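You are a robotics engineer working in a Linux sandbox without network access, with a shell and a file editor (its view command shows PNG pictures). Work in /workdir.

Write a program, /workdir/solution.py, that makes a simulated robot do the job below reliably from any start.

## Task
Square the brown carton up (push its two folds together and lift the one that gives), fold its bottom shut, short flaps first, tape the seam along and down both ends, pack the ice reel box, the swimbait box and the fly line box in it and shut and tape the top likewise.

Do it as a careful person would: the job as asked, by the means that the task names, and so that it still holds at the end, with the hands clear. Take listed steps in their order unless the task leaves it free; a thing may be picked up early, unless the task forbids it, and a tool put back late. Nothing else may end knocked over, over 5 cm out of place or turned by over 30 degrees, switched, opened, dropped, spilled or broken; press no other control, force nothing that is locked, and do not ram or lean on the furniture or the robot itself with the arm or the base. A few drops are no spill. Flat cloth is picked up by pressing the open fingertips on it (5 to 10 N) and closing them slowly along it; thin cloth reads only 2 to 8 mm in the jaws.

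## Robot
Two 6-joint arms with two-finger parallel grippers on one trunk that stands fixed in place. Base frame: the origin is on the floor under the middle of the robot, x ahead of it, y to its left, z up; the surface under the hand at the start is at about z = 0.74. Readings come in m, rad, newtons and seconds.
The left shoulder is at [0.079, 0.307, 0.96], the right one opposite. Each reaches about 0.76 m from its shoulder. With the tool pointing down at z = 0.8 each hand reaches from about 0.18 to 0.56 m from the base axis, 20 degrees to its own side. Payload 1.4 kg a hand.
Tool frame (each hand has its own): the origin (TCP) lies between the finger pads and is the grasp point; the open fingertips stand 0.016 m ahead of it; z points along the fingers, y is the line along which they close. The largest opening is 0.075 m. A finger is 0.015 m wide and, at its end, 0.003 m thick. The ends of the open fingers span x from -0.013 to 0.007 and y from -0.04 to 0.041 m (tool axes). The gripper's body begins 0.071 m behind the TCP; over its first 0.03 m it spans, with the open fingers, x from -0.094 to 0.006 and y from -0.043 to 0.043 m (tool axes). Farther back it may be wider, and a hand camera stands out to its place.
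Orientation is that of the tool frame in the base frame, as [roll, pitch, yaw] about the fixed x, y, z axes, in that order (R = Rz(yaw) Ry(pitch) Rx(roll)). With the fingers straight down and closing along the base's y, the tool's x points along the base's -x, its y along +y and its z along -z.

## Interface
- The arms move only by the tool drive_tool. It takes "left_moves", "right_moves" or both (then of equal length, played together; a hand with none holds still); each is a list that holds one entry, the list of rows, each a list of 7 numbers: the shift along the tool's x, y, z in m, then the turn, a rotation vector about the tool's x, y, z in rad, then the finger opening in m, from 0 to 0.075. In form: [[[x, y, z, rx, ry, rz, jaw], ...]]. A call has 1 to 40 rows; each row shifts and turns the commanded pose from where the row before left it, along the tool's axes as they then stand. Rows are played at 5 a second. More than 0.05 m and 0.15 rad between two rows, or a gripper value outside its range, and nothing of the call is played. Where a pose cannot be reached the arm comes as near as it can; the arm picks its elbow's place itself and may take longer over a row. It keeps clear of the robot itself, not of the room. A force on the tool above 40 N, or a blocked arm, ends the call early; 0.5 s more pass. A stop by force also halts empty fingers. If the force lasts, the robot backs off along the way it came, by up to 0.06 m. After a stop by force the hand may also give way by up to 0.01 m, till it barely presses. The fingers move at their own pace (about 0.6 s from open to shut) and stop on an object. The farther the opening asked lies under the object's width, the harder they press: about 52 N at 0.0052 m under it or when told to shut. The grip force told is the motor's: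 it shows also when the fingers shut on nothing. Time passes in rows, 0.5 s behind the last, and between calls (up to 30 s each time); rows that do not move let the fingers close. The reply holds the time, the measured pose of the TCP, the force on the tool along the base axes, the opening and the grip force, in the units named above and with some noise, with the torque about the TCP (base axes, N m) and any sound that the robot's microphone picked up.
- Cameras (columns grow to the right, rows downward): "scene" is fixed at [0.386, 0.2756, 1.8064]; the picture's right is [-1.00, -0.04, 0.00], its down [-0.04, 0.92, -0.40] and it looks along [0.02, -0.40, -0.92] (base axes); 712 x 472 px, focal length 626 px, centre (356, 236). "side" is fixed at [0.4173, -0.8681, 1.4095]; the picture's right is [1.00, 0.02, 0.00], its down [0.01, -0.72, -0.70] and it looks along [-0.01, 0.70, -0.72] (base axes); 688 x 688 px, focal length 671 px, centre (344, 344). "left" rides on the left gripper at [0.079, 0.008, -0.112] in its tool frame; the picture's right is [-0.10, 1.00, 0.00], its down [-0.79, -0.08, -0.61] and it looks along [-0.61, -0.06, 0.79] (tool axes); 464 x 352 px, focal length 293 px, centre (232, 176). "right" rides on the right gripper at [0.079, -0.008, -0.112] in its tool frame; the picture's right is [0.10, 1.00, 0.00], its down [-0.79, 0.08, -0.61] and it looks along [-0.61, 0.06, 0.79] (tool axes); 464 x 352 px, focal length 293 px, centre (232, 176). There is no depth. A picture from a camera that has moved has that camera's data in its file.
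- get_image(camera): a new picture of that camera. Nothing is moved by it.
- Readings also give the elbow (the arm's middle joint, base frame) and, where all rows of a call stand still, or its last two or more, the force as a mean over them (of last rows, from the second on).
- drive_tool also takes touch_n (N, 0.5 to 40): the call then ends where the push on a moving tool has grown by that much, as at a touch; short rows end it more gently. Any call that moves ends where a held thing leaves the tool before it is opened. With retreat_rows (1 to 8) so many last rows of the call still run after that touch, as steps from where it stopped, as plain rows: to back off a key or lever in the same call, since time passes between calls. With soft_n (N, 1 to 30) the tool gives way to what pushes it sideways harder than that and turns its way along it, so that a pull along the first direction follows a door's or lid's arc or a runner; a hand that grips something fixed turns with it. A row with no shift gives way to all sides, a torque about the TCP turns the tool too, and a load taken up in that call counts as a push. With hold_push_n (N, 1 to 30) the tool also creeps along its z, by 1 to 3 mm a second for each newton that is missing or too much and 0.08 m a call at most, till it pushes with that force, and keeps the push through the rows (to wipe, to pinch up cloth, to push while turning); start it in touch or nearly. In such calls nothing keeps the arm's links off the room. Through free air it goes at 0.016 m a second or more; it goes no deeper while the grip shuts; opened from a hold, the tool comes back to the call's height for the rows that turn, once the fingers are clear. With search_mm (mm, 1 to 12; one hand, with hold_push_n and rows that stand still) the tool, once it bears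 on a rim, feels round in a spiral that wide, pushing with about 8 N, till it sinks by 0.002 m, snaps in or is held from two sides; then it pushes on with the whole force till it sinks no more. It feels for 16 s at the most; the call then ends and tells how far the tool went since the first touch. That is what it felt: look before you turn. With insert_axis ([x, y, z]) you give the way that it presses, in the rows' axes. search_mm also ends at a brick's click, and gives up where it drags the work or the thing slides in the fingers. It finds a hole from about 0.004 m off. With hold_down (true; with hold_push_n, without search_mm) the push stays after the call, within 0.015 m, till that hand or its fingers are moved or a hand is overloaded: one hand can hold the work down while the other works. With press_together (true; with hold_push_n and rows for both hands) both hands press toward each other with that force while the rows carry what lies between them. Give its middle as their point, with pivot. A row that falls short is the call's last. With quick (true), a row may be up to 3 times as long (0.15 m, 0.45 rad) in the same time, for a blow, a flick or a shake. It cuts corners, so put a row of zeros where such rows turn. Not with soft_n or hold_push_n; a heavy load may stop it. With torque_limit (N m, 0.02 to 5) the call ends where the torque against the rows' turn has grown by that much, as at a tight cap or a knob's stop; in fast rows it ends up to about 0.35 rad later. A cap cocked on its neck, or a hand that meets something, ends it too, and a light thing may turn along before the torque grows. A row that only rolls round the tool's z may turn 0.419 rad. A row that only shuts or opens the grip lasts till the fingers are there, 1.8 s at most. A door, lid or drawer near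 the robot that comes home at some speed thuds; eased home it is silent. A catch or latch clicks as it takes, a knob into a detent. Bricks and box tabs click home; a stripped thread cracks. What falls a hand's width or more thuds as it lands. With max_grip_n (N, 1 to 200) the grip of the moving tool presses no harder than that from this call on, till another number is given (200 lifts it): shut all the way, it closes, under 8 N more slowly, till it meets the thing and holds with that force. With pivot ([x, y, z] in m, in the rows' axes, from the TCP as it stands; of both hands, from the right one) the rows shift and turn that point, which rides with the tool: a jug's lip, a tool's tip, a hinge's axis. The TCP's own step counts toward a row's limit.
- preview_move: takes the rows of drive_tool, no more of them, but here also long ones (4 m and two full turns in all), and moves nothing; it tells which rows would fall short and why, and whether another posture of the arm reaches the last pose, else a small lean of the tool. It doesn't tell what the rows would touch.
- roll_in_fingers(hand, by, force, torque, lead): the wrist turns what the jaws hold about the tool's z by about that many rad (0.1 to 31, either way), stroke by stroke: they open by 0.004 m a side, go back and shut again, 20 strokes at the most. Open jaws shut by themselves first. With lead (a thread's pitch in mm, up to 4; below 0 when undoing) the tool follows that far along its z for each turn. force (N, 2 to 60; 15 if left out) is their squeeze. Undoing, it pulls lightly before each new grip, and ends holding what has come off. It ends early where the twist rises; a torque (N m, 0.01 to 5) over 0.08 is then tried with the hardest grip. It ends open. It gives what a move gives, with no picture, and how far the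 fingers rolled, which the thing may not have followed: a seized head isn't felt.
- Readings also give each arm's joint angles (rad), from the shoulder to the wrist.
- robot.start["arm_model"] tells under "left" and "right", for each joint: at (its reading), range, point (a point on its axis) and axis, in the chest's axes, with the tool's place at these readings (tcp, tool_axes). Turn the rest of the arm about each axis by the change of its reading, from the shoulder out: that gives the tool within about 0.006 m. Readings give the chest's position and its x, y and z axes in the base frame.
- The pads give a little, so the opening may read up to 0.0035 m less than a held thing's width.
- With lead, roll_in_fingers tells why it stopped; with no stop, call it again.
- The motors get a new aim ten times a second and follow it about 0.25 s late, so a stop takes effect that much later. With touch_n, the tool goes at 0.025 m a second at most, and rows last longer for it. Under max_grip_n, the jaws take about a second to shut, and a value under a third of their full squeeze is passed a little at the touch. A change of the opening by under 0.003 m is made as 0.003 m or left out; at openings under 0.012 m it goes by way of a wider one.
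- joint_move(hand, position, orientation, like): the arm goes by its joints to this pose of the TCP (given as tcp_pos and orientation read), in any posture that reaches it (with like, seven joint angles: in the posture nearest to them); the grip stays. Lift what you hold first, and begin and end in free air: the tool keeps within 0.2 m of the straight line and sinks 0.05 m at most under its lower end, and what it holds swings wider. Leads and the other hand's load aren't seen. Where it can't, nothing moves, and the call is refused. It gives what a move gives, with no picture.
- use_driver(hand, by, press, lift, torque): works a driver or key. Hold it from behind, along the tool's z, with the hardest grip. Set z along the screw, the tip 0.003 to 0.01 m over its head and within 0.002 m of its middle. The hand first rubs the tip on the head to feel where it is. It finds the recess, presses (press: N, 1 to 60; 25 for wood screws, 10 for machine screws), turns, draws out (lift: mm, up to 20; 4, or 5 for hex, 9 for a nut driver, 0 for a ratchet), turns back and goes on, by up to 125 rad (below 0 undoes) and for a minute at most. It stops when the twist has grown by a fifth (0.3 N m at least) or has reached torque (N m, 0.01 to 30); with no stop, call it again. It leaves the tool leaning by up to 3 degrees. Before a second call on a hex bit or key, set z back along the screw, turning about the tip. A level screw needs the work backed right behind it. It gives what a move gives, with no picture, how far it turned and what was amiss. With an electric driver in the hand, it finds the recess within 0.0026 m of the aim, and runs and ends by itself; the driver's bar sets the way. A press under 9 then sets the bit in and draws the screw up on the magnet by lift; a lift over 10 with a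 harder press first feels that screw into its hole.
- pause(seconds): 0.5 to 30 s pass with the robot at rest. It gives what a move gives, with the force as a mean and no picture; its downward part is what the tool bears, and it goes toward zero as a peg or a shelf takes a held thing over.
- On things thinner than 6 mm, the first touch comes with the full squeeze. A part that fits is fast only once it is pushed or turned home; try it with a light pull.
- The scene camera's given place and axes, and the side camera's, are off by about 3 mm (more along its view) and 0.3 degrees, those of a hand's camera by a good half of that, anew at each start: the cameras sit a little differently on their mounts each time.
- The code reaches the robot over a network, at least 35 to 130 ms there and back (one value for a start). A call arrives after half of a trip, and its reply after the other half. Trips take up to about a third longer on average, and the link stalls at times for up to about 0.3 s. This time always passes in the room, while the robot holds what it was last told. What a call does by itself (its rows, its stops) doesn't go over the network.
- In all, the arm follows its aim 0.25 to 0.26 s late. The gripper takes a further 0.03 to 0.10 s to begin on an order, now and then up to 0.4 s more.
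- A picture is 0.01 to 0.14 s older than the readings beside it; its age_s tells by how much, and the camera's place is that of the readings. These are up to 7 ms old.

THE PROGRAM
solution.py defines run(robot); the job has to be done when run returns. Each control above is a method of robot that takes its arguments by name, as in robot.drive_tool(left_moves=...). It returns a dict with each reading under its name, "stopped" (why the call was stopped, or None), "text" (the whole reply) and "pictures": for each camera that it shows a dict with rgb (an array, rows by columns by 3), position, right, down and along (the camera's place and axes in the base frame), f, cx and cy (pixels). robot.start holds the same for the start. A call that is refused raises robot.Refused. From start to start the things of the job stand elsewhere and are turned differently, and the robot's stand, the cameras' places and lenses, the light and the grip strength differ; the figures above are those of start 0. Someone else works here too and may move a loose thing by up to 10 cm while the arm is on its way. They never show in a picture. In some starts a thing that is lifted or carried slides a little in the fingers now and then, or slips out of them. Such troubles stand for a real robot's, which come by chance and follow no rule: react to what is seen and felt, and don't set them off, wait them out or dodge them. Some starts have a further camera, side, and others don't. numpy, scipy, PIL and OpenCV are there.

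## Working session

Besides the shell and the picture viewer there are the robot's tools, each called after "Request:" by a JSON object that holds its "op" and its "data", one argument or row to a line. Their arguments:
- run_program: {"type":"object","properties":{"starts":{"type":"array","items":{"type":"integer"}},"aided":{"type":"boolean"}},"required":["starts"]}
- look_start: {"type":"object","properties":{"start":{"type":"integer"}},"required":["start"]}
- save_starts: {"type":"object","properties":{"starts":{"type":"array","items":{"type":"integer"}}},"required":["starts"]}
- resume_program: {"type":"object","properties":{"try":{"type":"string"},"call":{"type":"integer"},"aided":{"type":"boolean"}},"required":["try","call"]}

Start 0 reads:
clock: 0.0
left_tcp_pos: [0.2976, 0.3991, 0.9503]
left_orientation: [3.136, -0.003, -3.138]
left_contact_force: [0.4, 0.2, 0.5]
left_moment: [-0.01, -0.01, -0.01]
left_finger_gap: 0.0749
left_gripper_force: 0.0
left_joint angles: [-0.335, 0.108, 0.0, 1.829, 1.204, 1.578, -0.332]
left_elbow: [0.106, 0.316, 1.222]
right_tcp_pos: [0.294, -0.2633, 0.9519]
right_orientation: [3.137, 0.002, -3.136]
right_contact_force: [0.8, 1.2, 0.4]
right_moment: [0.02, 0.01, -0.02]
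right_finger_gap: 0.0749
right_gripper_force: 0.0
right_joint angles: [0.129, 0.037, 0.0, 1.899, 1.204, 1.566, 0.124]
right_elbow: [0.0889, -0.296, 1.2241]
chest position: [-0.0001, -0.0, 0.96]
chest axes: [[1.0, -0.0002, 0.0], [0.0002, 1.0, 0.0], [0.0, 0.0, 1.0]]
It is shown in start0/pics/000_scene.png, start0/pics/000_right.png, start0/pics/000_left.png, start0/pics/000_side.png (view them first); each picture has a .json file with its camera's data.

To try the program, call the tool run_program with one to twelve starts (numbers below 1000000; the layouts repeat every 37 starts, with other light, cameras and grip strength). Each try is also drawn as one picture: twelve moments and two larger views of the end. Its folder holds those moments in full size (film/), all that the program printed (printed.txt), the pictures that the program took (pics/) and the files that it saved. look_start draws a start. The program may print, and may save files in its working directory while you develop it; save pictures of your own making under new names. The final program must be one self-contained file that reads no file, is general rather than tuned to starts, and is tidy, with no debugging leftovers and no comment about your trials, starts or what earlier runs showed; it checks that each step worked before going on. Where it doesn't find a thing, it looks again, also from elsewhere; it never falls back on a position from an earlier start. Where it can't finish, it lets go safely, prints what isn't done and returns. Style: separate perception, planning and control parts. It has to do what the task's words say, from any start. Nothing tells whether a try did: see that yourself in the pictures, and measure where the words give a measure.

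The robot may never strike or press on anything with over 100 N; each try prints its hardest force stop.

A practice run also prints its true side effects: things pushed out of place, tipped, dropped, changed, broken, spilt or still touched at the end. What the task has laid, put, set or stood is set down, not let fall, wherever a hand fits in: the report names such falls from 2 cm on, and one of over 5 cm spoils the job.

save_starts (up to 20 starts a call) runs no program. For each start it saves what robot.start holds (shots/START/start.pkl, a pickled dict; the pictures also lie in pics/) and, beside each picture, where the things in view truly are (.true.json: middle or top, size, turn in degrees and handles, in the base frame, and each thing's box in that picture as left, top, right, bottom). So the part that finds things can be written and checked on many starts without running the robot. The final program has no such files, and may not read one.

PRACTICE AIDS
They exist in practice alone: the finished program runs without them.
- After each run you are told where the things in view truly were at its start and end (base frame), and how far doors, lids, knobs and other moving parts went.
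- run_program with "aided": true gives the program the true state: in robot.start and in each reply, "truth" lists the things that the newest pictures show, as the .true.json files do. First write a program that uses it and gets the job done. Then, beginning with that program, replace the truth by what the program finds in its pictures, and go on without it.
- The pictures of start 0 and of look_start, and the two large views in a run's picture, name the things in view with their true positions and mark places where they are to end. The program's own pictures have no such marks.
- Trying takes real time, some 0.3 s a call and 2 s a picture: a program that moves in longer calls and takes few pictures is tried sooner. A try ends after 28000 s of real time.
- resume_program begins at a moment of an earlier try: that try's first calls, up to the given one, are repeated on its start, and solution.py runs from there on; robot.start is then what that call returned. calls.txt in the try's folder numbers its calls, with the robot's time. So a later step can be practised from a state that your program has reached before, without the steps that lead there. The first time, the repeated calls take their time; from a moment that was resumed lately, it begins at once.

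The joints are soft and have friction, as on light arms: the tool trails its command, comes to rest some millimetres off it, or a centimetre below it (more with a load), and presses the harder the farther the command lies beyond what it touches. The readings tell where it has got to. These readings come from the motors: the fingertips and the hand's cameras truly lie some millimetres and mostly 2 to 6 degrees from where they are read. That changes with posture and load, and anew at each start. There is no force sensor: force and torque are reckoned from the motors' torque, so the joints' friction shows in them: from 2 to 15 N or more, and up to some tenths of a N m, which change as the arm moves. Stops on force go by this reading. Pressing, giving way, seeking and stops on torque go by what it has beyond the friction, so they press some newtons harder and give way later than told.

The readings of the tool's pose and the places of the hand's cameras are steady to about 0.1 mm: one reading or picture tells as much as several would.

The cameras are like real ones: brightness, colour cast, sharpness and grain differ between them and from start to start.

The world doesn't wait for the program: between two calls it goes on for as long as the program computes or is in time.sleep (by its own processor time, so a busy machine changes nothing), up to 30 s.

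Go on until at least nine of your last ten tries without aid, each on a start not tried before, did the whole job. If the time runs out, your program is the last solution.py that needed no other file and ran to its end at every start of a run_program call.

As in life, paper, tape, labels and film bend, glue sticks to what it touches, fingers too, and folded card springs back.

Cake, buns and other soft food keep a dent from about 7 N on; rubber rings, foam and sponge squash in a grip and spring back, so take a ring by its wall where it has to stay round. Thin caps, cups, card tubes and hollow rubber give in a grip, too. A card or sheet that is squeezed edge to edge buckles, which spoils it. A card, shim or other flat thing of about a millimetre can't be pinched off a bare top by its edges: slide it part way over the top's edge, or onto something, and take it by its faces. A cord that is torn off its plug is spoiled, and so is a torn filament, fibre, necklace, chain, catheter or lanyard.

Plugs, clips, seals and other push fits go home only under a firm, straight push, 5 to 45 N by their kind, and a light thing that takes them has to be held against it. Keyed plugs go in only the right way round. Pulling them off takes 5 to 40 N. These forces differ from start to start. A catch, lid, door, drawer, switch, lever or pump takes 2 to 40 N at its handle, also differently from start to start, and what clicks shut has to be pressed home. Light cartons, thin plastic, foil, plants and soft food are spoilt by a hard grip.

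```bash
cd /workdir; ls -laR . | head -50; cat start0/pics/*.json; nproc; free -g; python3 --version
```

```text
.:
total 16
drwxr-xr-x  4 agent agent 4096 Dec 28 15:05 .
drwxr-xr-x 22 root  root  4096 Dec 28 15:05 ..
drwxr-xr-x  2 agent agent 4096 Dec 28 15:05 pics
drwxr-xr-x  3 agent agent 4096 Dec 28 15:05 start0

./pics:
total 8
drwxr-xr-x 2 agent agent 4096 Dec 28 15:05 .
drwxr-xr-x 4 agent agent 4096 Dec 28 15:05 ..

./start0:
total 12
drwxr-xr-x 3 agent agent 4096 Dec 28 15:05 .
drwxr-xr-x 4 agent agent 4096 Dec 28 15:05 ..
drwxr-xr-x 2 agent agent 4096 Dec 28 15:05 pics

./start0/pics:
total 1528
drwxr-xr-x 2 agent agent   4096 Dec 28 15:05 .
drwxr-xr-x 3 agent agent   4096 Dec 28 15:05 ..
-rw-r--r-- 1 agent agent    199 Jan  1  1970 000_left.json
-rw-r--r-- 1 agent agent 206723 Jan  1  1970 000_left.png
-rw-r--r-- 1 agent agent    196 Jan  1  1970 000_right.json
-rw-r--r-- 1 agent agent 232848 Jan  1  1970 000_right.png
-rw-r--r-- 1 agent agent    197 Jan  1  1970 000_scene.json
-rw-r--r-- 1 agent agent 427694 Jan  1  1970 000_scene.png
-rw-r--r-- 1 agent agent    198 Jan  1  1970 000_side.json
-rw-r--r-- 1 agent agent 665506 Jan  1  1970 000_side.png
{"position": [0.2198, 0.4066, 1.0628], "right": [0.0922, 0.9957, 0.0042], "down": [0.7896, -0.0757, 0.6089], "along": [0.6066, -0.0528, -0.7932], "f": 293.1, "cx": 232.0, "cy": 176.0, "age_s": 0.104}{"position": [0.2144, -0.2722, 1.064], "right": [-0.1035, 0.9947, 0.0041], "down": [0.7856, 0.0792, 0.6136], "along": [0.61, 0.0667, -0.7896], "f": 293.1, "cx": 232.0, "cy": 176.0, "age_s": 0.122}{"position": [0.386, 0.2756, 1.8064], "right": [-0.9992, -0.0404, 0.0], "down": [-0.0371, 0.9171, -0.397], "along": [0.0161, -0.3967, -0.9178], "f": 625.6, "cx": 356.0, "cy": 236.0, "age_s": 0.122}{"position": [0.4173, -0.8681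, 1.4095], "right": [0.9998, 0.0177, 0.0], "down": [0.0127, -0.7181, -0.6958], "along": [-0.0123, 0.6957, -0.7182], "f": 671.3, "cx": 344.0, "cy": 344.0, "age_s": 0.101}2
               total        used        free      shared  buff/cache   available
Mem:               3           0           3           0           0           3
Swap:              0           0           0
Python 3.13.15
```

View /workdir/start0/pics/000_scene.png

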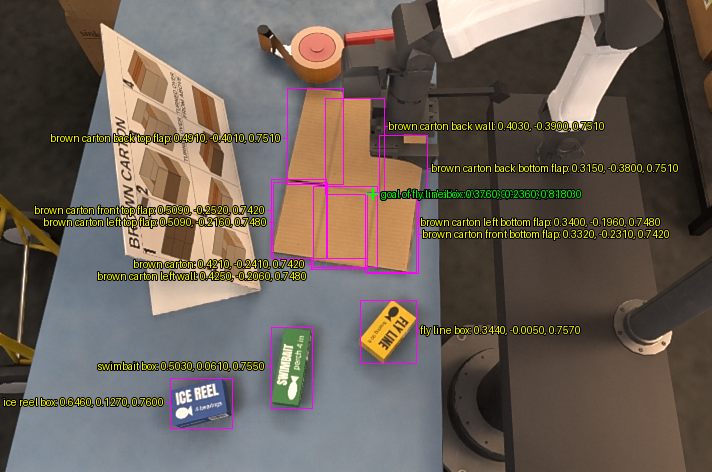

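View /workdir/start0/pics/000_side.png

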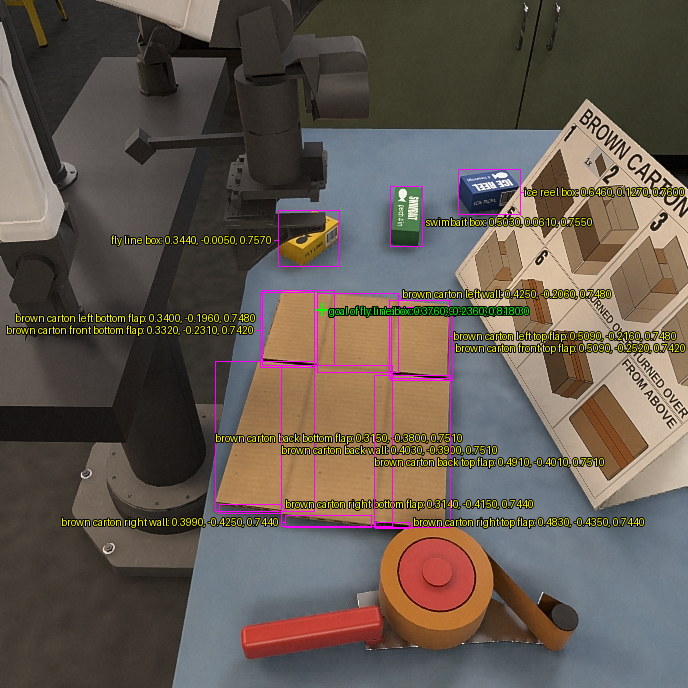

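View /workdir/start0/pics/000_left.png

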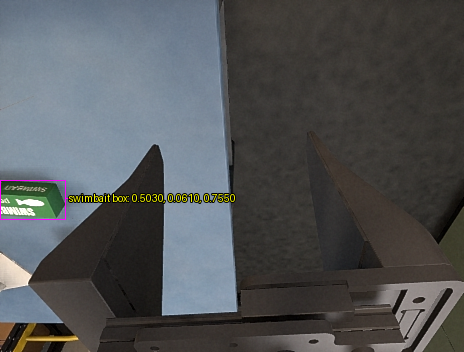

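View /workdir/start0/pics/000_right.png

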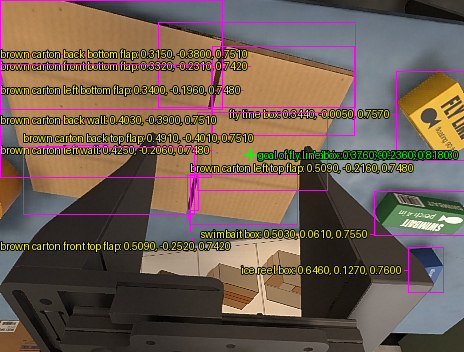

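Request:
{"op": "save_starts", "data": {
  "starts": [0,1,2,3,4,5,6,7,8,9,10,11,12,13,14,15,16,17,18,19]
}}

```text
shots/0: start.pkl, pics/000_scene.true.json, pics/000_right.true.json, pics/000_left.true.json, pics/000_side.true.json
shots/1: start.pkl, pics/000_scene.true.json, pics/000_right.true.json, pics/000_left.true.json, pics/000_side.true.json
shots/2: start.pkl, pics/000_scene.true.json, pics/000_right.true.json, pics/000_left.true.json, pics/000_side.true.json
shots/3: start.pkl, pics/000_scene.true.json, pics/000_right.true.json, pics/000_left.true.json, pics/000_side.true.json
shots/4: start.pkl, pics/000_scene.true.json, pics/000_right.true.json, pics/000_left.true.json, pics/000_side.true.json
shots/5: start.pkl, pics/000_scene.true.json, pics/000_right.true.json, pics/000_left.true.json, pics/000_side.true.json
shots/6: start.pkl, pics/000_scene.true.json, pics/000_right.true.json, pics/000_left.true.json, pics/000_side.true.json
shots/7: start.pkl, pics/000_scene.true.json, pics/000_right.true.json, pics/000_left.true.json, pics/000_side.true.json
shots/8: start.pkl, pics/000_scene.true.json, pics/000_right.true.json, pics/000_left.true.json, pics/000_side.true.json
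shots/9: start.pkl, pics/000_scene.true.json, pics/000_right.true.json, pics/000_left.true.json, pics/000_side.true.json
shots/10: start.pkl, pics/000_scene.true.json, pics/000_right.true.json, pics/000_left.true.json, pics/000_side.true.json
shots/11: start.pkl, pics/000_scene.true.json, pics/000_right.true.json, pics/000_left.true.json, pics/000_side.true.json
shots/12: start.pkl, pics/000_scene.true.json, pics/000_right.true.json, pics/000_left.true.json, pics/000_side.true.json
shots/13: start.pkl, pics/000_scene.true.json, pics/000_right.true.json, pics/000_left.true.json, pics/000_side.true.json
shots/14: start.pkl, pics/000_scene.true.json, pics/000_right.true.json, pics/000_left.true.json, pics/000_side.true.json
shots/15: start.pkl, pics/000_scene.true.json, pics/000_right.true.json, pics/000_left.true.json, pics/000_side.true.json
shots/16: start.pkl, pics/000_scene.true.json, pics/000_right.true.json, pics/000_left.true.json, pics/000_side.true.json
shots/17: start.pkl, pics/000_scene.true.json, pics/000_right.true.json, pics/000_left.true.json, pics/000_side.true.json
shots/18: start.pkl, pics/000_scene.true.json, pics/000_right.true.json, pics/000_left.true.json, pics/000_side.true.json
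shots/19: start.pkl, pics/000_scene.true.json, pics/000_right.true.json, pics/000_left.true.json, pics/000_side.true.json
```

```bash
cd /workdir; ls -R shots | head -40; cat shots/0/pics/*scene*.true.json
```

```text
shots:
0
1
10
11
12
13
14
15
16
17
18
19
2
3
4
5
6
7
8
9

shots/0:
pics
start.pkl

shots/0/pics:
000_left.json
000_left.png
000_left.true.json
000_right.json
000_right.png
000_right.true.json
000_scene.json
000_scene.png
000_scene.true.json
000_side.json
000_side.png
000_side.true.json

{"time_s": 0.0, "things": [{"name": "brown carton", "centre": [0.421, -0.241, 0.742], "size": [0.22, 0.101, 0.004], "yaw": -97.0, "tilt": 0, "foot_top_z": [0.74, 0.743], "box": [311, 258, 367, 269]}, {"name": "ice reel box", "centre": [0.646, 0.127, 0.76], "size": [0.085, 0.056, 0.04], "yaw": -164.0, "tilt": 0, "foot_top_z": [0.74, 0.78], "box": [170, 378, 232, 428]}, {"name": "brown carton inside", "top": [0.376, -0.236, 0.818], "size": [0.208, 0.138], "yaw": -97.0}, {"name": "swimbait box", "centre": [0.503, 0.061, 0.755], "size": [0.125, 0.045, 0.03], "yaw": -95.0, "tilt": 0, "foot_top_z": [0.74, 0.77], "box": [271, 327, 312, 408]}, {"name": "fly line box", "centre": [0.344, -0.005, 0.757], "size": [0.09, 0.052, 0.035], "yaw": 53.0, "tilt": 0, "foot_top_z": [0.74, 0.775], "box": [360, 300, 416, 363]}, {"name": "brown carton front bottom flap", "centre": [0.332, -0.231, 0.742], "handles": [[0.307, -0.192, 0.742]], "moves": "turns", "axis": [0.12, 0.99, 0.0], "pivot": [0.37, -0.235, 0.742], "now": 0.0, "shut_open": [90.0, 0.0], "box": [367, 192, 418, 273]}, {"name": "brown carton left bottom flap", "centre": [0.34, -0.196, 0.748], "handles": [[0.308, -0.217, 0.749]], "moves": "turns", "axis": [-0.12, -0.99, 0.03], "pivot": [0.378, -0.201, 0.748], "now": 0.0, "shut_open":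 [90.0, 0.0], "box": [365, 194, 416, 272]}, {"name": "brown carton back bottom flap", "centre": [0.315, -0.38, 0.751], "handles": [[0.281, -0.411, 0.751]], "moves": "turns", "axis": [-0.12, -0.99, 0.0], "pivot": [0.353, -0.384, 0.751], "now": 0.0, "shut_open": [90.0, 0.0], "box": [379, 135, 427, 197]}, {"name": "brown carton left wall", "centre": [0.425, -0.206, 0.748], "moves": "turns", "axis": [-0.99, 0.12, 0.0], "pivot": [0.416, -0.281, 0.749], "now": 2.0, "shut_open": [90.0, 0.0], "box": [313, 186, 377, 267]}, {"name": "brown carton right bottom flap", "centre": [0.314, -0.415, 0.744], "handles": [[0.288, -0.388, 0.744]], "moves": "turns", "axis": [0.12, 0.99, -0.03], "pivot": [0.352, -0.419, 0.744], "now": -0.0, "shut_open": [90.0, 0.0]}, {"name": "brown carton back wall", "centre": [0.403, -0.39, 0.751], "moves": "turns", "axis": [-0.99, 0.12, 0.0], "pivot": [0.39, -0.499, 0.749], "now": 178.0, "shut_open": [90.0, 0.0], "box": [325, 98, 384, 194]}, {"name": "brown carton right wall", "centre": [0.399, -0.425, 0.744], "moves": "turns", "axis": [-0.99, 0.12, 0.0], "pivot": [0.408, -0.35, 0.743], "now": 2.0, "shut_open": [90.0, 0.0]}, {"name": "brown carton left top flap", "centre": [0.509, -0.216, 0.748], "handles": [[0.539, -0.22, 0.748]], "moves": "turns", "axis": [0.12, 0.99, -0.03], "pivot": [0.471, -0.212, 0.748], "now": 0.0, "shut_open": [90.0, 0.0], "box": [273, 182, 327, 258]}, {"name": "brown carton front top flap", "centre": [0.509, -0.252, 0.742], "handles": [[0.538, -0.255, 0.742]], "moves": "turns", "axis": [-0.12, -0.99, 0.0], "pivot": [0.471, -0.247, 0.742], "now": 0.0, "shut_open": [90.0, 0.0], "box": [271, 179, 326, 258]}, {"name": "brown carton back top flap", "centre": [0.491, -0.401, 0.751], "handles": [[0.521, -0.404, 0.751]], "moves": "turns", "axis":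 [0.12, 0.99, 0.0], "pivot": [0.453, -0.396, 0.751], "now": 0.0, "shut_open": [90.0, 0.0], "box": [287, 88, 343, 184]}, {"name": "brown carton right top flap", "centre": [0.483, -0.435, 0.744], "handles": [[0.513, -0.439, 0.744]], "moves": "turns", "axis": [-0.12, -0.99, 0.03], "pivot": [0.445, -0.43, 0.744], "now": -0.0, "shut_open": [90.0, 0.0]}]}
```

Request:
{"op": "save_starts", "data": {
  "starts": [20,21,22,23,24,25,26,27,28,29,30,31,32,33,34,35,36]
}}

```text
shots/20: start.pkl, pics/000_scene.true.json, pics/000_right.true.json, pics/000_left.true.json, pics/000_side.true.json
shots/21: start.pkl, pics/000_scene.true.json, pics/000_right.true.json, pics/000_left.true.json, pics/000_side.true.json
shots/22: start.pkl, pics/000_scene.true.json, pics/000_right.true.json, pics/000_left.true.json, pics/000_side.true.json
shots/23: start.pkl, pics/000_scene.true.json, pics/000_right.true.json, pics/000_left.true.json, pics/000_side.true.json
shots/24: start.pkl, pics/000_scene.true.json, pics/000_right.true.json, pics/000_left.true.json, pics/000_side.true.json
shots/25: start.pkl, pics/000_scene.true.json, pics/000_right.true.json, pics/000_left.true.json, pics/000_side.true.json
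shots/26: start.pkl, pics/000_scene.true.json, pics/000_right.true.json, pics/000_left.true.json, pics/000_side.true.json
shots/27: start.pkl, pics/000_scene.true.json, pics/000_right.true.json, pics/000_left.true.json, pics/000_side.true.json
shots/28: start.pkl, pics/000_scene.true.json, pics/000_right.true.json, pics/000_left.true.json, pics/000_side.true.json
shots/29: start.pkl, pics/000_scene.true.json, pics/000_right.true.json, pics/000_left.true.json, pics/000_side.true.json
shots/30: start.pkl, pics/000_scene.true.json, pics/000_right.true.json, pics/000_left.true.json, pics/000_side.true.json
shots/31: start.pkl, pics/000_scene.true.json, pics/000_right.true.json, pics/000_left.true.json, pics/000_side.true.json
shots/32: start.pkl, pics/000_scene.true.json, pics/000_right.true.json, pics/000_left.true.json, pics/000_side.true.json
shots/33: start.pkl, pics/000_scene.true.json, pics/000_right.true.json, pics/000_left.true.json, pics/000_side.true.json
shots/34: start.pkl, pics/000_scene.true.json, pics/000_right.true.json, pics/000_left.true.json, pics/000_side.true.json
shots/35: start.pkl, pics/000_scene.true.json, pics/000_right.true.json, pics/000_left.true.json, pics/000_side.true.json
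shots/36: start.pkl, pics/000_scene.true.json, pics/000_right.true.json, pics/000_left.true.json, pics/000_side.true.json
```

```bash
cd /workdir; python3 -c "
import json,pickle
for c in ['side']:
    d=json.load(open('shots/0/pics/000_%s.true.json'%c))
    for t in d['things']: print(t)
s=pickle.load(open('shots/0/start.pkl','rb'))
for k,v in s.items():
    if k!='pictures': print(k,v)
print({k:{kk:(vv if kk!='rgb' else vv.shape) for kk,vv in v.items()} for k,v in s['pictures'].items()})
"
```

```text
{'name': 'brown carton', 'centre': [0.421, -0.241, 0.742], 'size': [0.22, 0.101, 0.004], 'yaw': -97.0, 'tilt': 0, 'foot_top_z': [0.74, 0.743]}
{'name': 'ice reel box', 'centre': [0.646, 0.127, 0.76], 'size': [0.085, 0.056, 0.04], 'yaw': -164.0, 'tilt': 0, 'foot_top_z': [0.74, 0.78], 'box': [458, 169, 520, 214]}
{'name': 'brown carton inside', 'top': [0.376, -0.236, 0.818], 'size': [0.208, 0.138], 'yaw': -97.0}
{'name': 'swimbait box', 'centre': [0.503, 0.061, 0.755], 'size': [0.125, 0.045, 0.03], 'yaw': -95.0, 'tilt': 0, 'foot_top_z': [0.74, 0.77], 'box': [390, 186, 422, 246]}
{'name': 'fly line box', 'centre': [0.344, -0.005, 0.757], 'size': [0.09, 0.052, 0.035], 'yaw': 53.0, 'tilt': 0, 'foot_top_z': [0.74, 0.775], 'box': [278, 210, 339, 266]}
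{'name': 'brown carton front bottom flap', 'centre': [0.332, -0.231, 0.742], 'handles': [[0.307, -0.192, 0.742]], 'moves': 'turns', 'axis': [0.12, 0.99, 0.0], 'pivot': [0.37, -0.235, 0.742], 'now': 0.0, 'shut_open': [90.0, 0.0], 'box': [260, 292, 314, 367]}
{'name': 'brown carton left bottom flap', 'centre': [0.34, -0.196, 0.748], 'handles': [[0.308, -0.217, 0.749]], 'moves': 'turns', 'axis': [-0.12, -0.99, 0.03], 'pivot': [0.378, -0.201, 0.748], 'now': 0.0, 'shut_open': [90.0, 0.0], 'box': [262, 290, 334, 365]}
{'name': 'brown carton back bottom flap', 'centre': [0.315, -0.38, 0.751], 'handles': [[0.281, -0.411, 0.751]], 'moves': 'turns', 'axis': [-0.12, -0.99, 0.0], 'pivot': [0.353, -0.384, 0.751], 'now': 0.0, 'shut_open': [90.0, 0.0], 'box': [215, 361, 314, 511]}
{'name': 'brown carton left wall', 'centre': [0.425, -0.206, 0.748], 'moves': 'turns', 'axis': [-0.99, 0.12, 0.0], 'pivot': [0.416, -0.281, 0.749], 'now': 2.0, 'shut_open': [90.0, 0.0], 'box': [317, 293, 398, 372]}
{'name': 'brown carton right bottom flap', 'centre': [0.314, -0.415, 0.744], 'handles': [[0.288, -0.388, 0.744]], 'moves': 'turns', 'axis': [0.12, 0.99, -0.03], 'pivot': [0.352, -0.419, 0.744], 'now': -0.0, 'shut_open': [90.0, 0.0], 'box': [219, 504, 281, 513]}
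{'name': 'brown carton back wall', 'centre': [0.403, -0.39, 0.751], 'moves': 'turns', 'axis': [-0.99, 0.12, 0.0], 'pivot': [0.39, -0.499, 0.749], 'now': 178.0, 'shut_open': [90.0, 0.0], 'box': [281, 365, 392, 526]}
{'name': 'brown carton right wall', 'centre': [0.399, -0.425, 0.744], 'moves': 'turns', 'axis': [-0.99, 0.12, 0.0], 'pivot': [0.408, -0.35, 0.743], 'now': 2.0, 'shut_open': [90.0, 0.0], 'box': [285, 515, 371, 527]}
{'name': 'brown carton left top flap', 'centre': [0.509, -0.216, 0.748], 'handles': [[0.539, -0.22, 0.748]], 'moves': 'turns', 'axis': [0.12, 0.99, -0.03], 'pivot': [0.471, -0.212, 0.748], 'now': 0.0, 'shut_open': [90.0, 0.0], 'box': [389, 300, 449, 378]}
{'name': 'brown carton front top flap', 'centre': [0.509, -0.252, 0.742], 'handles': [[0.538, -0.255, 0.742]], 'moves': 'turns', 'axis': [-0.12, -0.99, 0.0], 'pivot': [0.471, -0.247, 0.742], 'now': 0.0, 'shut_open': [90.0, 0.0], 'box': [391, 307, 452, 380]}
{'name': 'brown carton back top flap', 'centre': [0.491, -0.401, 0.751], 'handles': [[0.521, -0.404, 0.751]], 'moves': 'turns', 'axis': [0.12, 0.99, 0.0], 'pivot': [0.453, -0.396, 0.751], 'now': 0.0, 'shut_open': [90.0, 0.0], 'box': [374, 375, 450, 527]}
{'name': 'brown carton right top flap', 'centre': [0.483, -0.435, 0.744], 'handles': [[0.513, -0.439, 0.744]], 'moves': 'turns', 'axis': [-0.12, -0.99, 0.03], 'pivot': [0.445, -0.43, 0.744], 'now': -0.0, 'shut_open': [90.0, 0.0], 'box': [375, 522, 409, 528]}
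stopped None
text clock: 0.0
left_tcp_pos: [0.2976, 0.3991, 0.9503]
left_orientation: [3.136, -0.003, -3.138]
left_contact_force: [0.4, 0.2, 0.5]
left_moment: [-0.01, -0.01, -0.01]
left_finger_gap: 0.0749
left_gripper_force: 0.0
left_joint angles: [-0.335, 0.108, 0.0, 1.829, 1.204, 1.578, -0.332]
left_elbow: [0.106, 0.316, 1.222]
right_tcp_pos: [0.294, -0.2633, 0.9519]
right_orientation: [3.137, 0.002, -3.136]
right_contact_force: [0.8, 1.2, 0.4]
right_moment: [0.02, 0.01, -0.02]
right_finger_gap: 0.0749
right_gripper_force: 0.0
right_joint angles: [0.129, 0.037, 0.0, 1.899, 1.204, 1.566, 0.124]
right_elbow: [0.0889, -0.296, 1.2241]
chest position: [-0.0001, -0.0, 0.96]
chest axes: [[1.0, -0.0002, 0.0], [0.0002, 1.0, 0.0], [0.0, 0.0, 1.0]]
clock 0.0
left_tcp_pos [0.2976, 0.3991, 0.9503]
left_orientation [3.136, -0.003, -3.138]
left_contact_force [0.4, 0.2, 0.5]
left_moment [-0.01, -0.01, -0.01]
left_finger_gap 0.0749
left_gripper_force 0.0
left_joint angles [-0.335, 0.108, 0.0, 1.829, 1.204, 1.578, -0.332]
left_elbow [0.106, 0.316, 1.222]
right_tcp_pos [0.294, -0.2633, 0.9519]
right_orientation [3.137, 0.002, -3.136]
right_contact_force [0.8, 1.2, 0.4]
right_moment [0.02, 0.01, -0.02]
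right_finger_gap 0.0749
right_gripper_force 0.0
right_joint angles [0.129, 0.037, 0.0, 1.899, 1.204, 1.566, 0.124]
right_elbow [0.0889, -0.296, 1.2241]
chest position [-0.0001, -0.0, 0.96]
chest axes [[1.0, -0.0002, 0.0], [0.0002, 1.0, 0.0], [0.0, 0.0, 1.0]]
arm_model {'left': {'at': [-0.33563, 0.10908, 0.0, 1.82911, 1.20498, 1.57725, -0.33161], 'range': [[-2.58309, 3.01942], [-1.53589, 2.05949], [0.0, 0.0], [0.03491, 3.05433], [-1.53589, 1.53589], [0.03491, 3.10669], [-2.05949, 2.05949]], 'point': [[0.06, 0.3, -0.0409], [0.0789, 0.3066, 0.0], [0.0789, 0.3066, 0.0], [0.106, 0.316, 0.2624], [0.3423, 0.3984, 0.2304], [0.3794, 0.4114, 0.1564], [0.342, 0.3986, 0.1211]], 'axis': [[0.0, 0.0, -1.0], [-0.3293, 0.9442, 0.0], [0.0, 0.0, 0.0], [-0.3293, 0.9442, 0.0], [-0.3293, 0.9442, 0.0], [0.9442, 0.3293, -0.0016], [0.0037, -0.0056, 1.0]], 'slides': [False, False, False, False, False, False, False], 'tcp': [0.2975, 0.3992, -0.0097], 'tool_axes': [[-1.0, -0.004, 0.0036], [-0.004, 1.0, 0.0056], [-0.0037, 0.0056, -1.0]]}, 'right': {'at': [0.12933, 0.03683, 0.0, 1.89909, 1.20358, 1.56573, 0.12462], 'range': [[-2.58309, 3.01942], [-1.53589, 2.05949], [0.0, 0.0], [0.03491, 3.05433], [-1.53589, 1.53589], [0.03491, 3.10669], [-2.05949, 2.05949]], 'point': [[0.06, -0.3, -0.0409], [0.0798, -0.2974, 0.0], [0.0798, -0.2974, 0.0], [0.0895, -0.2961, 0.2638], [0.3377, -0.2639, 0.2324], [0.377, -0.2588, 0.1585], [0.3379, -0.2637, 0.1231]], 'axis': [[0.0, 0.0, 1.0], [-0.1289, 0.9917, 0.0], [0.0, 0.0, 0.0], [-0.1289, 0.9917, 0.0], [-0.1289, 0.9917, 0.0], [-0.9917, -0.1289, -0.0021], [0.0014, 0.0053, -1.0]], 'slides': [False, False, False, False, False, False, False], 'tcp': [0.2941, -0.2632, -0.008], 'tool_axes': [[-1.0, -0.0047, -0.0014], [-0.0047, 1.0, 0.0053], [0.0014, 0.0053, -1.0]]}}
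{'scene': {'position': array([0.386 , 0.2756, 1.8064]), 'right': array([-0.9992, -0.0404,  0.    ]), 'down': array([-0.0371,  0.9171, -0.397 ]), 'along': array([ 0.0161, -0.3967, -0.9178]), 'f': 625.6, 'cx': 356.0, 'cy': 236.0, 'age_s': 0.122, 'rgb': (472, 712, 3)}, 'right': {'position': array([ 0.2144, -0.2722,  1.064 ]), 'right': array([-0.1035,  0.9947,  0.0041]), 'down': array([0.7856, 0.0792, 0.6136]), 'along': array([ 0.61  ,  0.0667, -0.7896]), 'f': 293.1, 'cx': 232.0, 'cy': 176.0, 'age_s': 0.122, 'rgb': (352, 464, 3)}, 'left': {'position': array([0.2198, 0.4066, 1.0628]), 'right': array([0.0922, 0.9957, 0.0042]), 'down': array([ 0.7896, -0.0757,  0.6089]), 'along': array([ 0.6066, -0.0528, -0.7932]), 'f': 293.1, 'cx': 232.0, 'cy': 176.0, 'age_s': 0.104, 'rgb': (352, 464, 3)}, 'side': {'position': array([ 0.4173, -0.8681,  1.4095]), 'right': array([0.9998, 0.0177, 0.    ]), 'down': array([ 0.0127, -0.7181, -0.6958]), 'along': array([-0.0123,  0.6957, -0.7182]), 'f': 671.3, 'cx': 344.0, 'cy': 344.0, 'age_s': 0.101, 'rgb': (688, 688, 3)}}
```

```bash
cd /workdir; mkdir -p dev v; cat > dev/sum.py <<'E'
import json,pickle,glob,os
import numpy as np
for s in range(37):
    T={}
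    for f in glob.glob(f'shots/{s}/pics/*.true.json'):
        for t in json.load(open(f))['things']: T[t['name']]=t
    st=pickle.load(open(f'shots/{s}/start.pkl','rb'))
    o=f"{s:2d} {'S' if 'side' in st['pictures'] else '-'} "
    for n in ['brown carton','ice reel box','swimbait box','fly line box']:
        t=T.get(n)
        o+=(f"{n[:4]} {t['centre']} {t['yaw']:5.0f} " + (f"{t['size']}" if n=='brown carton' else '') if t else n+' none ')
    print(o, T['brown carton inside']['size'] if 'brown carton inside' in T else None,[n for n in T if 'carton' not in n and 'box' not in n])
E
python3 dev/sum.py
python3 -c "
from PIL import Image
for k in range(3):
    im=Image.new('RGB',(534*4,354*3))
    for i in range(12):
        s=k*12+i
        im.paste(Image.open(f'shots/{s}/pics/000_scene.png').resize((534,354)),(534*(i%4),354*(i//4)))
    im.save(f'v/sc{k}.jpg',quality=88)
Image.open('shots/0/pics/000_side.png').resize((1376,1376),Image.LANCZOS).save('v/side0.jpg',quality=90)
"
```

```text
 0 S brow [0.421, -0.241, 0.742]   -97 [0.22, 0.101, 0.004]ice  [0.646, 0.127, 0.76]  -164 swim [0.503, 0.061, 0.755]   -95 fly  [0.344, -0.005, 0.757]    53  [0.208, 0.138] []
 1 S brow [0.393, -0.163, 0.742]   -74 [0.22, 0.101, 0.004]ice  [0.383, 0.038, 0.76]   133 swim [0.361, 0.17, 0.755]    70 fly  [0.556, 0.131, 0.757]    63  [0.208, 0.138] []
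 2 S brow [0.327, -0.194, 0.742]   -59 [0.22, 0.101, 0.004]ice  [0.359, 0.145, 0.76]  -146 swim [0.218, 0.112, 0.755]   -65 fly  [0.562, 0.115, 0.757]  -133  [0.208, 0.138] []
 3 S brow [0.522, -0.019, 0.742]  -105 [0.22, 0.101, 0.004]ice  [0.389, 0.238, 0.76]    14 swim [0.551, 0.292, 0.755]  -155 fly  [0.743, 0.189, 0.757]   152  [0.208, 0.138] []
 4 S brow [0.342, -0.228, 0.742]   -72 [0.22, 0.101, 0.004]ice  [0.275, -0.032, 0.76]   180 swim [0.41, 0.169, 0.755]   -56 fly  [0.445, 0.015, 0.757]   175  [0.208, 0.138] []
 5 S brow [0.411, -0.037, 0.742]   -76 [0.22, 0.101, 0.004]ice  [0.404, 0.22, 0.76]   -75 swim [0.392, 0.356, 0.755]   152 fly  [0.561, 0.262, 0.757]    23  [0.208, 0.138] []
 6 S brow [0.513, -0.082, 0.742]   -70 [0.22, 0.101, 0.004]ice  [0.385, 0.119, 0.76]   -17 swim [0.479, 0.261, 0.755]   169 fly  [0.648, 0.121, 0.757]  -174  [0.208, 0.138] []
 7 S brown carton none ice  [0.281, 0.12, 0.76]    81 swim [0.391, 0.06, 0.755]   -91 fly  [0.483, 0.015, 0.757]    31  [0.208, 0.138] ['red tape gun']
 8 S brow [0.554, -0.214, 0.742]   -93 [0.22, 0.101, 0.004]ice  [0.379, 0.043, 0.76]   153 swim [0.533, 0.08, 0.755]   137 fly  [0.67, 0.115, 0.757]   119  [0.208, 0.138] ['red tape gun']
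 9 S brow [0.477, -0.096, 0.742]  -111 [0.22, 0.101, 0.004]ice  [0.335, 0.179, 0.76]  -136 swim [0.46, 0.145, 0.755]   -95 fly  [0.587, 0.093, 0.757]   -47  [0.208, 0.138] []
10 S brown carton none ice  [0.396, 0.038, 0.76]   149 swim [0.576, 0.131, 0.755]   -10 fly  [0.527, 0.005, 0.757]    15  [0.208, 0.138] ['red tape gun']
11 S brow [0.394, -0.026, 0.742]  -102 [0.22, 0.101, 0.004]ice  [0.506, 0.219, 0.76]   -69 swim [0.316, 0.266, 0.755]  -179 fly  [0.603, 0.153, 0.757]   104  [0.208, 0.138] []
12 S brown carton none ice  [0.444, -0.024, 0.76]    14 swim [0.473, 0.074, 0.755]   161 fly  [0.664, -0.047, 0.757]     0  [0.208, 0.138] ['red tape gun']
13 S brow [0.276, -0.104, 0.742]   -73 [0.22, 0.101, 0.004]ice  [0.213, 0.13, 0.76]  -167 swim [0.317, 0.164, 0.755]   105 fly  [0.433, 0.229, 0.757]   -36  [0.208, 0.138] []
14 S brow [0.372, -0.064, 0.742]   -92 [0.22, 0.101, 0.004]ice  [0.549, 0.236, 0.76]   -57 swim [0.433, 0.18, 0.755]    68 fly  [0.56, 0.12, 0.757]     0  [0.208, 0.138] []
15 S brown carton none ice  [0.463, 0.122, 0.76]   -85 swim [0.456, 0.289, 0.755]  -173 fly  [0.561, 0.193, 0.757]  -163  [0.208, 0.138] ['red tape gun']
16 S brown carton none ice  [0.498, 0.075, 0.76]   -73 swim [0.624, 0.073, 0.755]   -47 fly  [0.571, 0.24, 0.757]  -104  [0.208, 0.138] []
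17 S brow [0.311, -0.114, 0.742]   -69 [0.22, 0.101, 0.004]ice  [0.282, 0.111, 0.76]   175 swim [0.321, 0.254, 0.755]   -82 fly  [0.443, 0.109, 0.757]   125  [0.208, 0.138] []
18 S brow [0.49, 0.066, 0.742]  -106 [0.22, 0.101, 0.004]ice  [0.317, 0.181, 0.76]  -147 swim [0.49, 0.278, 0.755]  -155 fly  [0.635, 0.219, 0.757]  -172  [0.208, 0.138] []
19 S brown carton none ice  [0.385, 0.248, 0.76]   -47 swim [0.501, 0.204, 0.755]  -113 fly  [0.616, 0.187, 0.757]   130  [0.208, 0.138] []
20 S brow [0.45, -0.042, 0.742]   -69 [0.22, 0.101, 0.004]ice  [0.36, 0.321, 0.76]    58 swim [0.4, 0.188, 0.755]   105 fly  [0.543, 0.208, 0.757]   125  [0.208, 0.138] ['red tape gun']
21 S brown carton none ice  [0.36, 0.138, 0.76]   -50 swim [0.523, 0.118, 0.755]   -87 fly  [0.596, -0.004, 0.757]   175  [0.208, 0.138] ['red tape gun']
22 S brow [0.387, -0.055, 0.742]   -68 [0.22, 0.101, 0.004]ice  [0.411, 0.157, 0.76]   -82 swim [0.596, 0.135, 0.755]  -114 fly  [0.534, 0.308, 0.757]   -68  [0.208, 0.138] []
23 S brow [0.44, -0.095, 0.742]   -90 [0.22, 0.101, 0.004]ice  [0.359, 0.189, 0.76]    97 swim [0.571, 0.227, 0.755]    -9 fly  [0.593, 0.119, 0.757]   122  [0.208, 0.138] []
24 S brow [0.405, -0.07, 0.742]   -98 [0.22, 0.101, 0.004]ice  [0.431, 0.128, 0.76]   173 swim [0.524, 0.296, 0.755]   167 fly  [0.589, 0.112, 0.757]   -52  [0.208, 0.138] ['red tape gun']
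25 S brow [0.331, -0.094, 0.742]   -71 [0.22, 0.101, 0.004]ice  [0.379, 0.107, 0.76]  -167 swim [0.554, 0.142, 0.755]    85 fly  [0.411, 0.234, 0.757]  -142  [0.208, 0.138] ['red tape gun']
26 S brow [0.41, -0.18, 0.742]  -101 [0.22, 0.101, 0.004]ice  [0.309, 0.175, 0.76]    73 swim [0.257, -0.04, 0.755]  -105 fly  [0.534, 0.068, 0.757]    28  [0.208, 0.138] []
27 S brow [0.353, -0.176, 0.742]   -71 [0.22, 0.101, 0.004]ice  [0.3, 0.076, 0.76]   117 swim [0.458, 0.057, 0.755]    52 fly  [0.409, 0.209, 0.757]  -147  [0.208, 0.138] []
28 S brow [0.307, -0.014, 0.742]   -86 [0.22, 0.101, 0.004]ice  [0.363, 0.247, 0.76]   -10 swim [0.582, 0.224, 0.755]   -98 fly  [0.471, 0.29, 0.757]    97  [0.208, 0.138] ['red tape gun']
29 S brown carton none ice  [0.404, 0.059, 0.76]  -111 swim [0.574, 0.136, 0.755]    -4 fly  [0.66, 0.001, 0.757]   163  [0.208, 0.138] []
30 S brow [0.417, -0.142, 0.742]   -68 [0.22, 0.101, 0.004]ice  [0.37, 0.036, 0.76]  -176 swim [0.33, 0.151, 0.755]   127 fly  [0.546, 0.108, 0.757]   106  [0.208, 0.138] []
31 S brow [0.325, -0.199, 0.742]   -74 [0.22, 0.101, 0.004]ice  [0.233, 0.033, 0.76]  -143 swim [0.34, 0.032, 0.755]  -101 fly  [0.454, 0.037, 0.757]   -77  [0.208, 0.138] ['red tape gun']
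32 S brow [0.299, -0.189, 0.742]   -76 [0.22, 0.101, 0.004]ice  [0.257, 0.108, 0.76]   -31 swim [0.437, 0.033, 0.755]   -17 fly  [0.391, 0.136, 0.757]   -99  [0.208, 0.138] []
33 S brow [0.41, -0.089, 0.742]   -74 [0.22, 0.101, 0.004]ice  [0.363, 0.174, 0.76]   144 swim [0.467, 0.174, 0.755]   -87 fly  [0.579, 0.172, 0.757]  -174  [0.208, 0.138] []
34 S brow [0.462, -0.18, 0.742]   -80 [0.22, 0.101, 0.004]ice  [0.438, 0.042, 0.76]   -73 swim [0.539, 0.193, 0.755]   119 fly  [0.695, 0.133, 0.757]    84  [0.208, 0.138] []
35 S brown carton none ice  [0.439, -0.015, 0.76]  -160 swim [0.505, 0.137, 0.755]  -147 fly  [0.573, 0.009, 0.757]    54  [0.208, 0.138] ['red tape gun']
36 S brow [0.43, -0.064, 0.742]   -75 [0.22, 0.101, 0.004]ice  [0.418, 0.186, 0.76]  -138 swim [0.613, 0.108, 0.755]    31 fly  [0.633, 0.247, 0.757]   118  [0.208, 0.138] []
```

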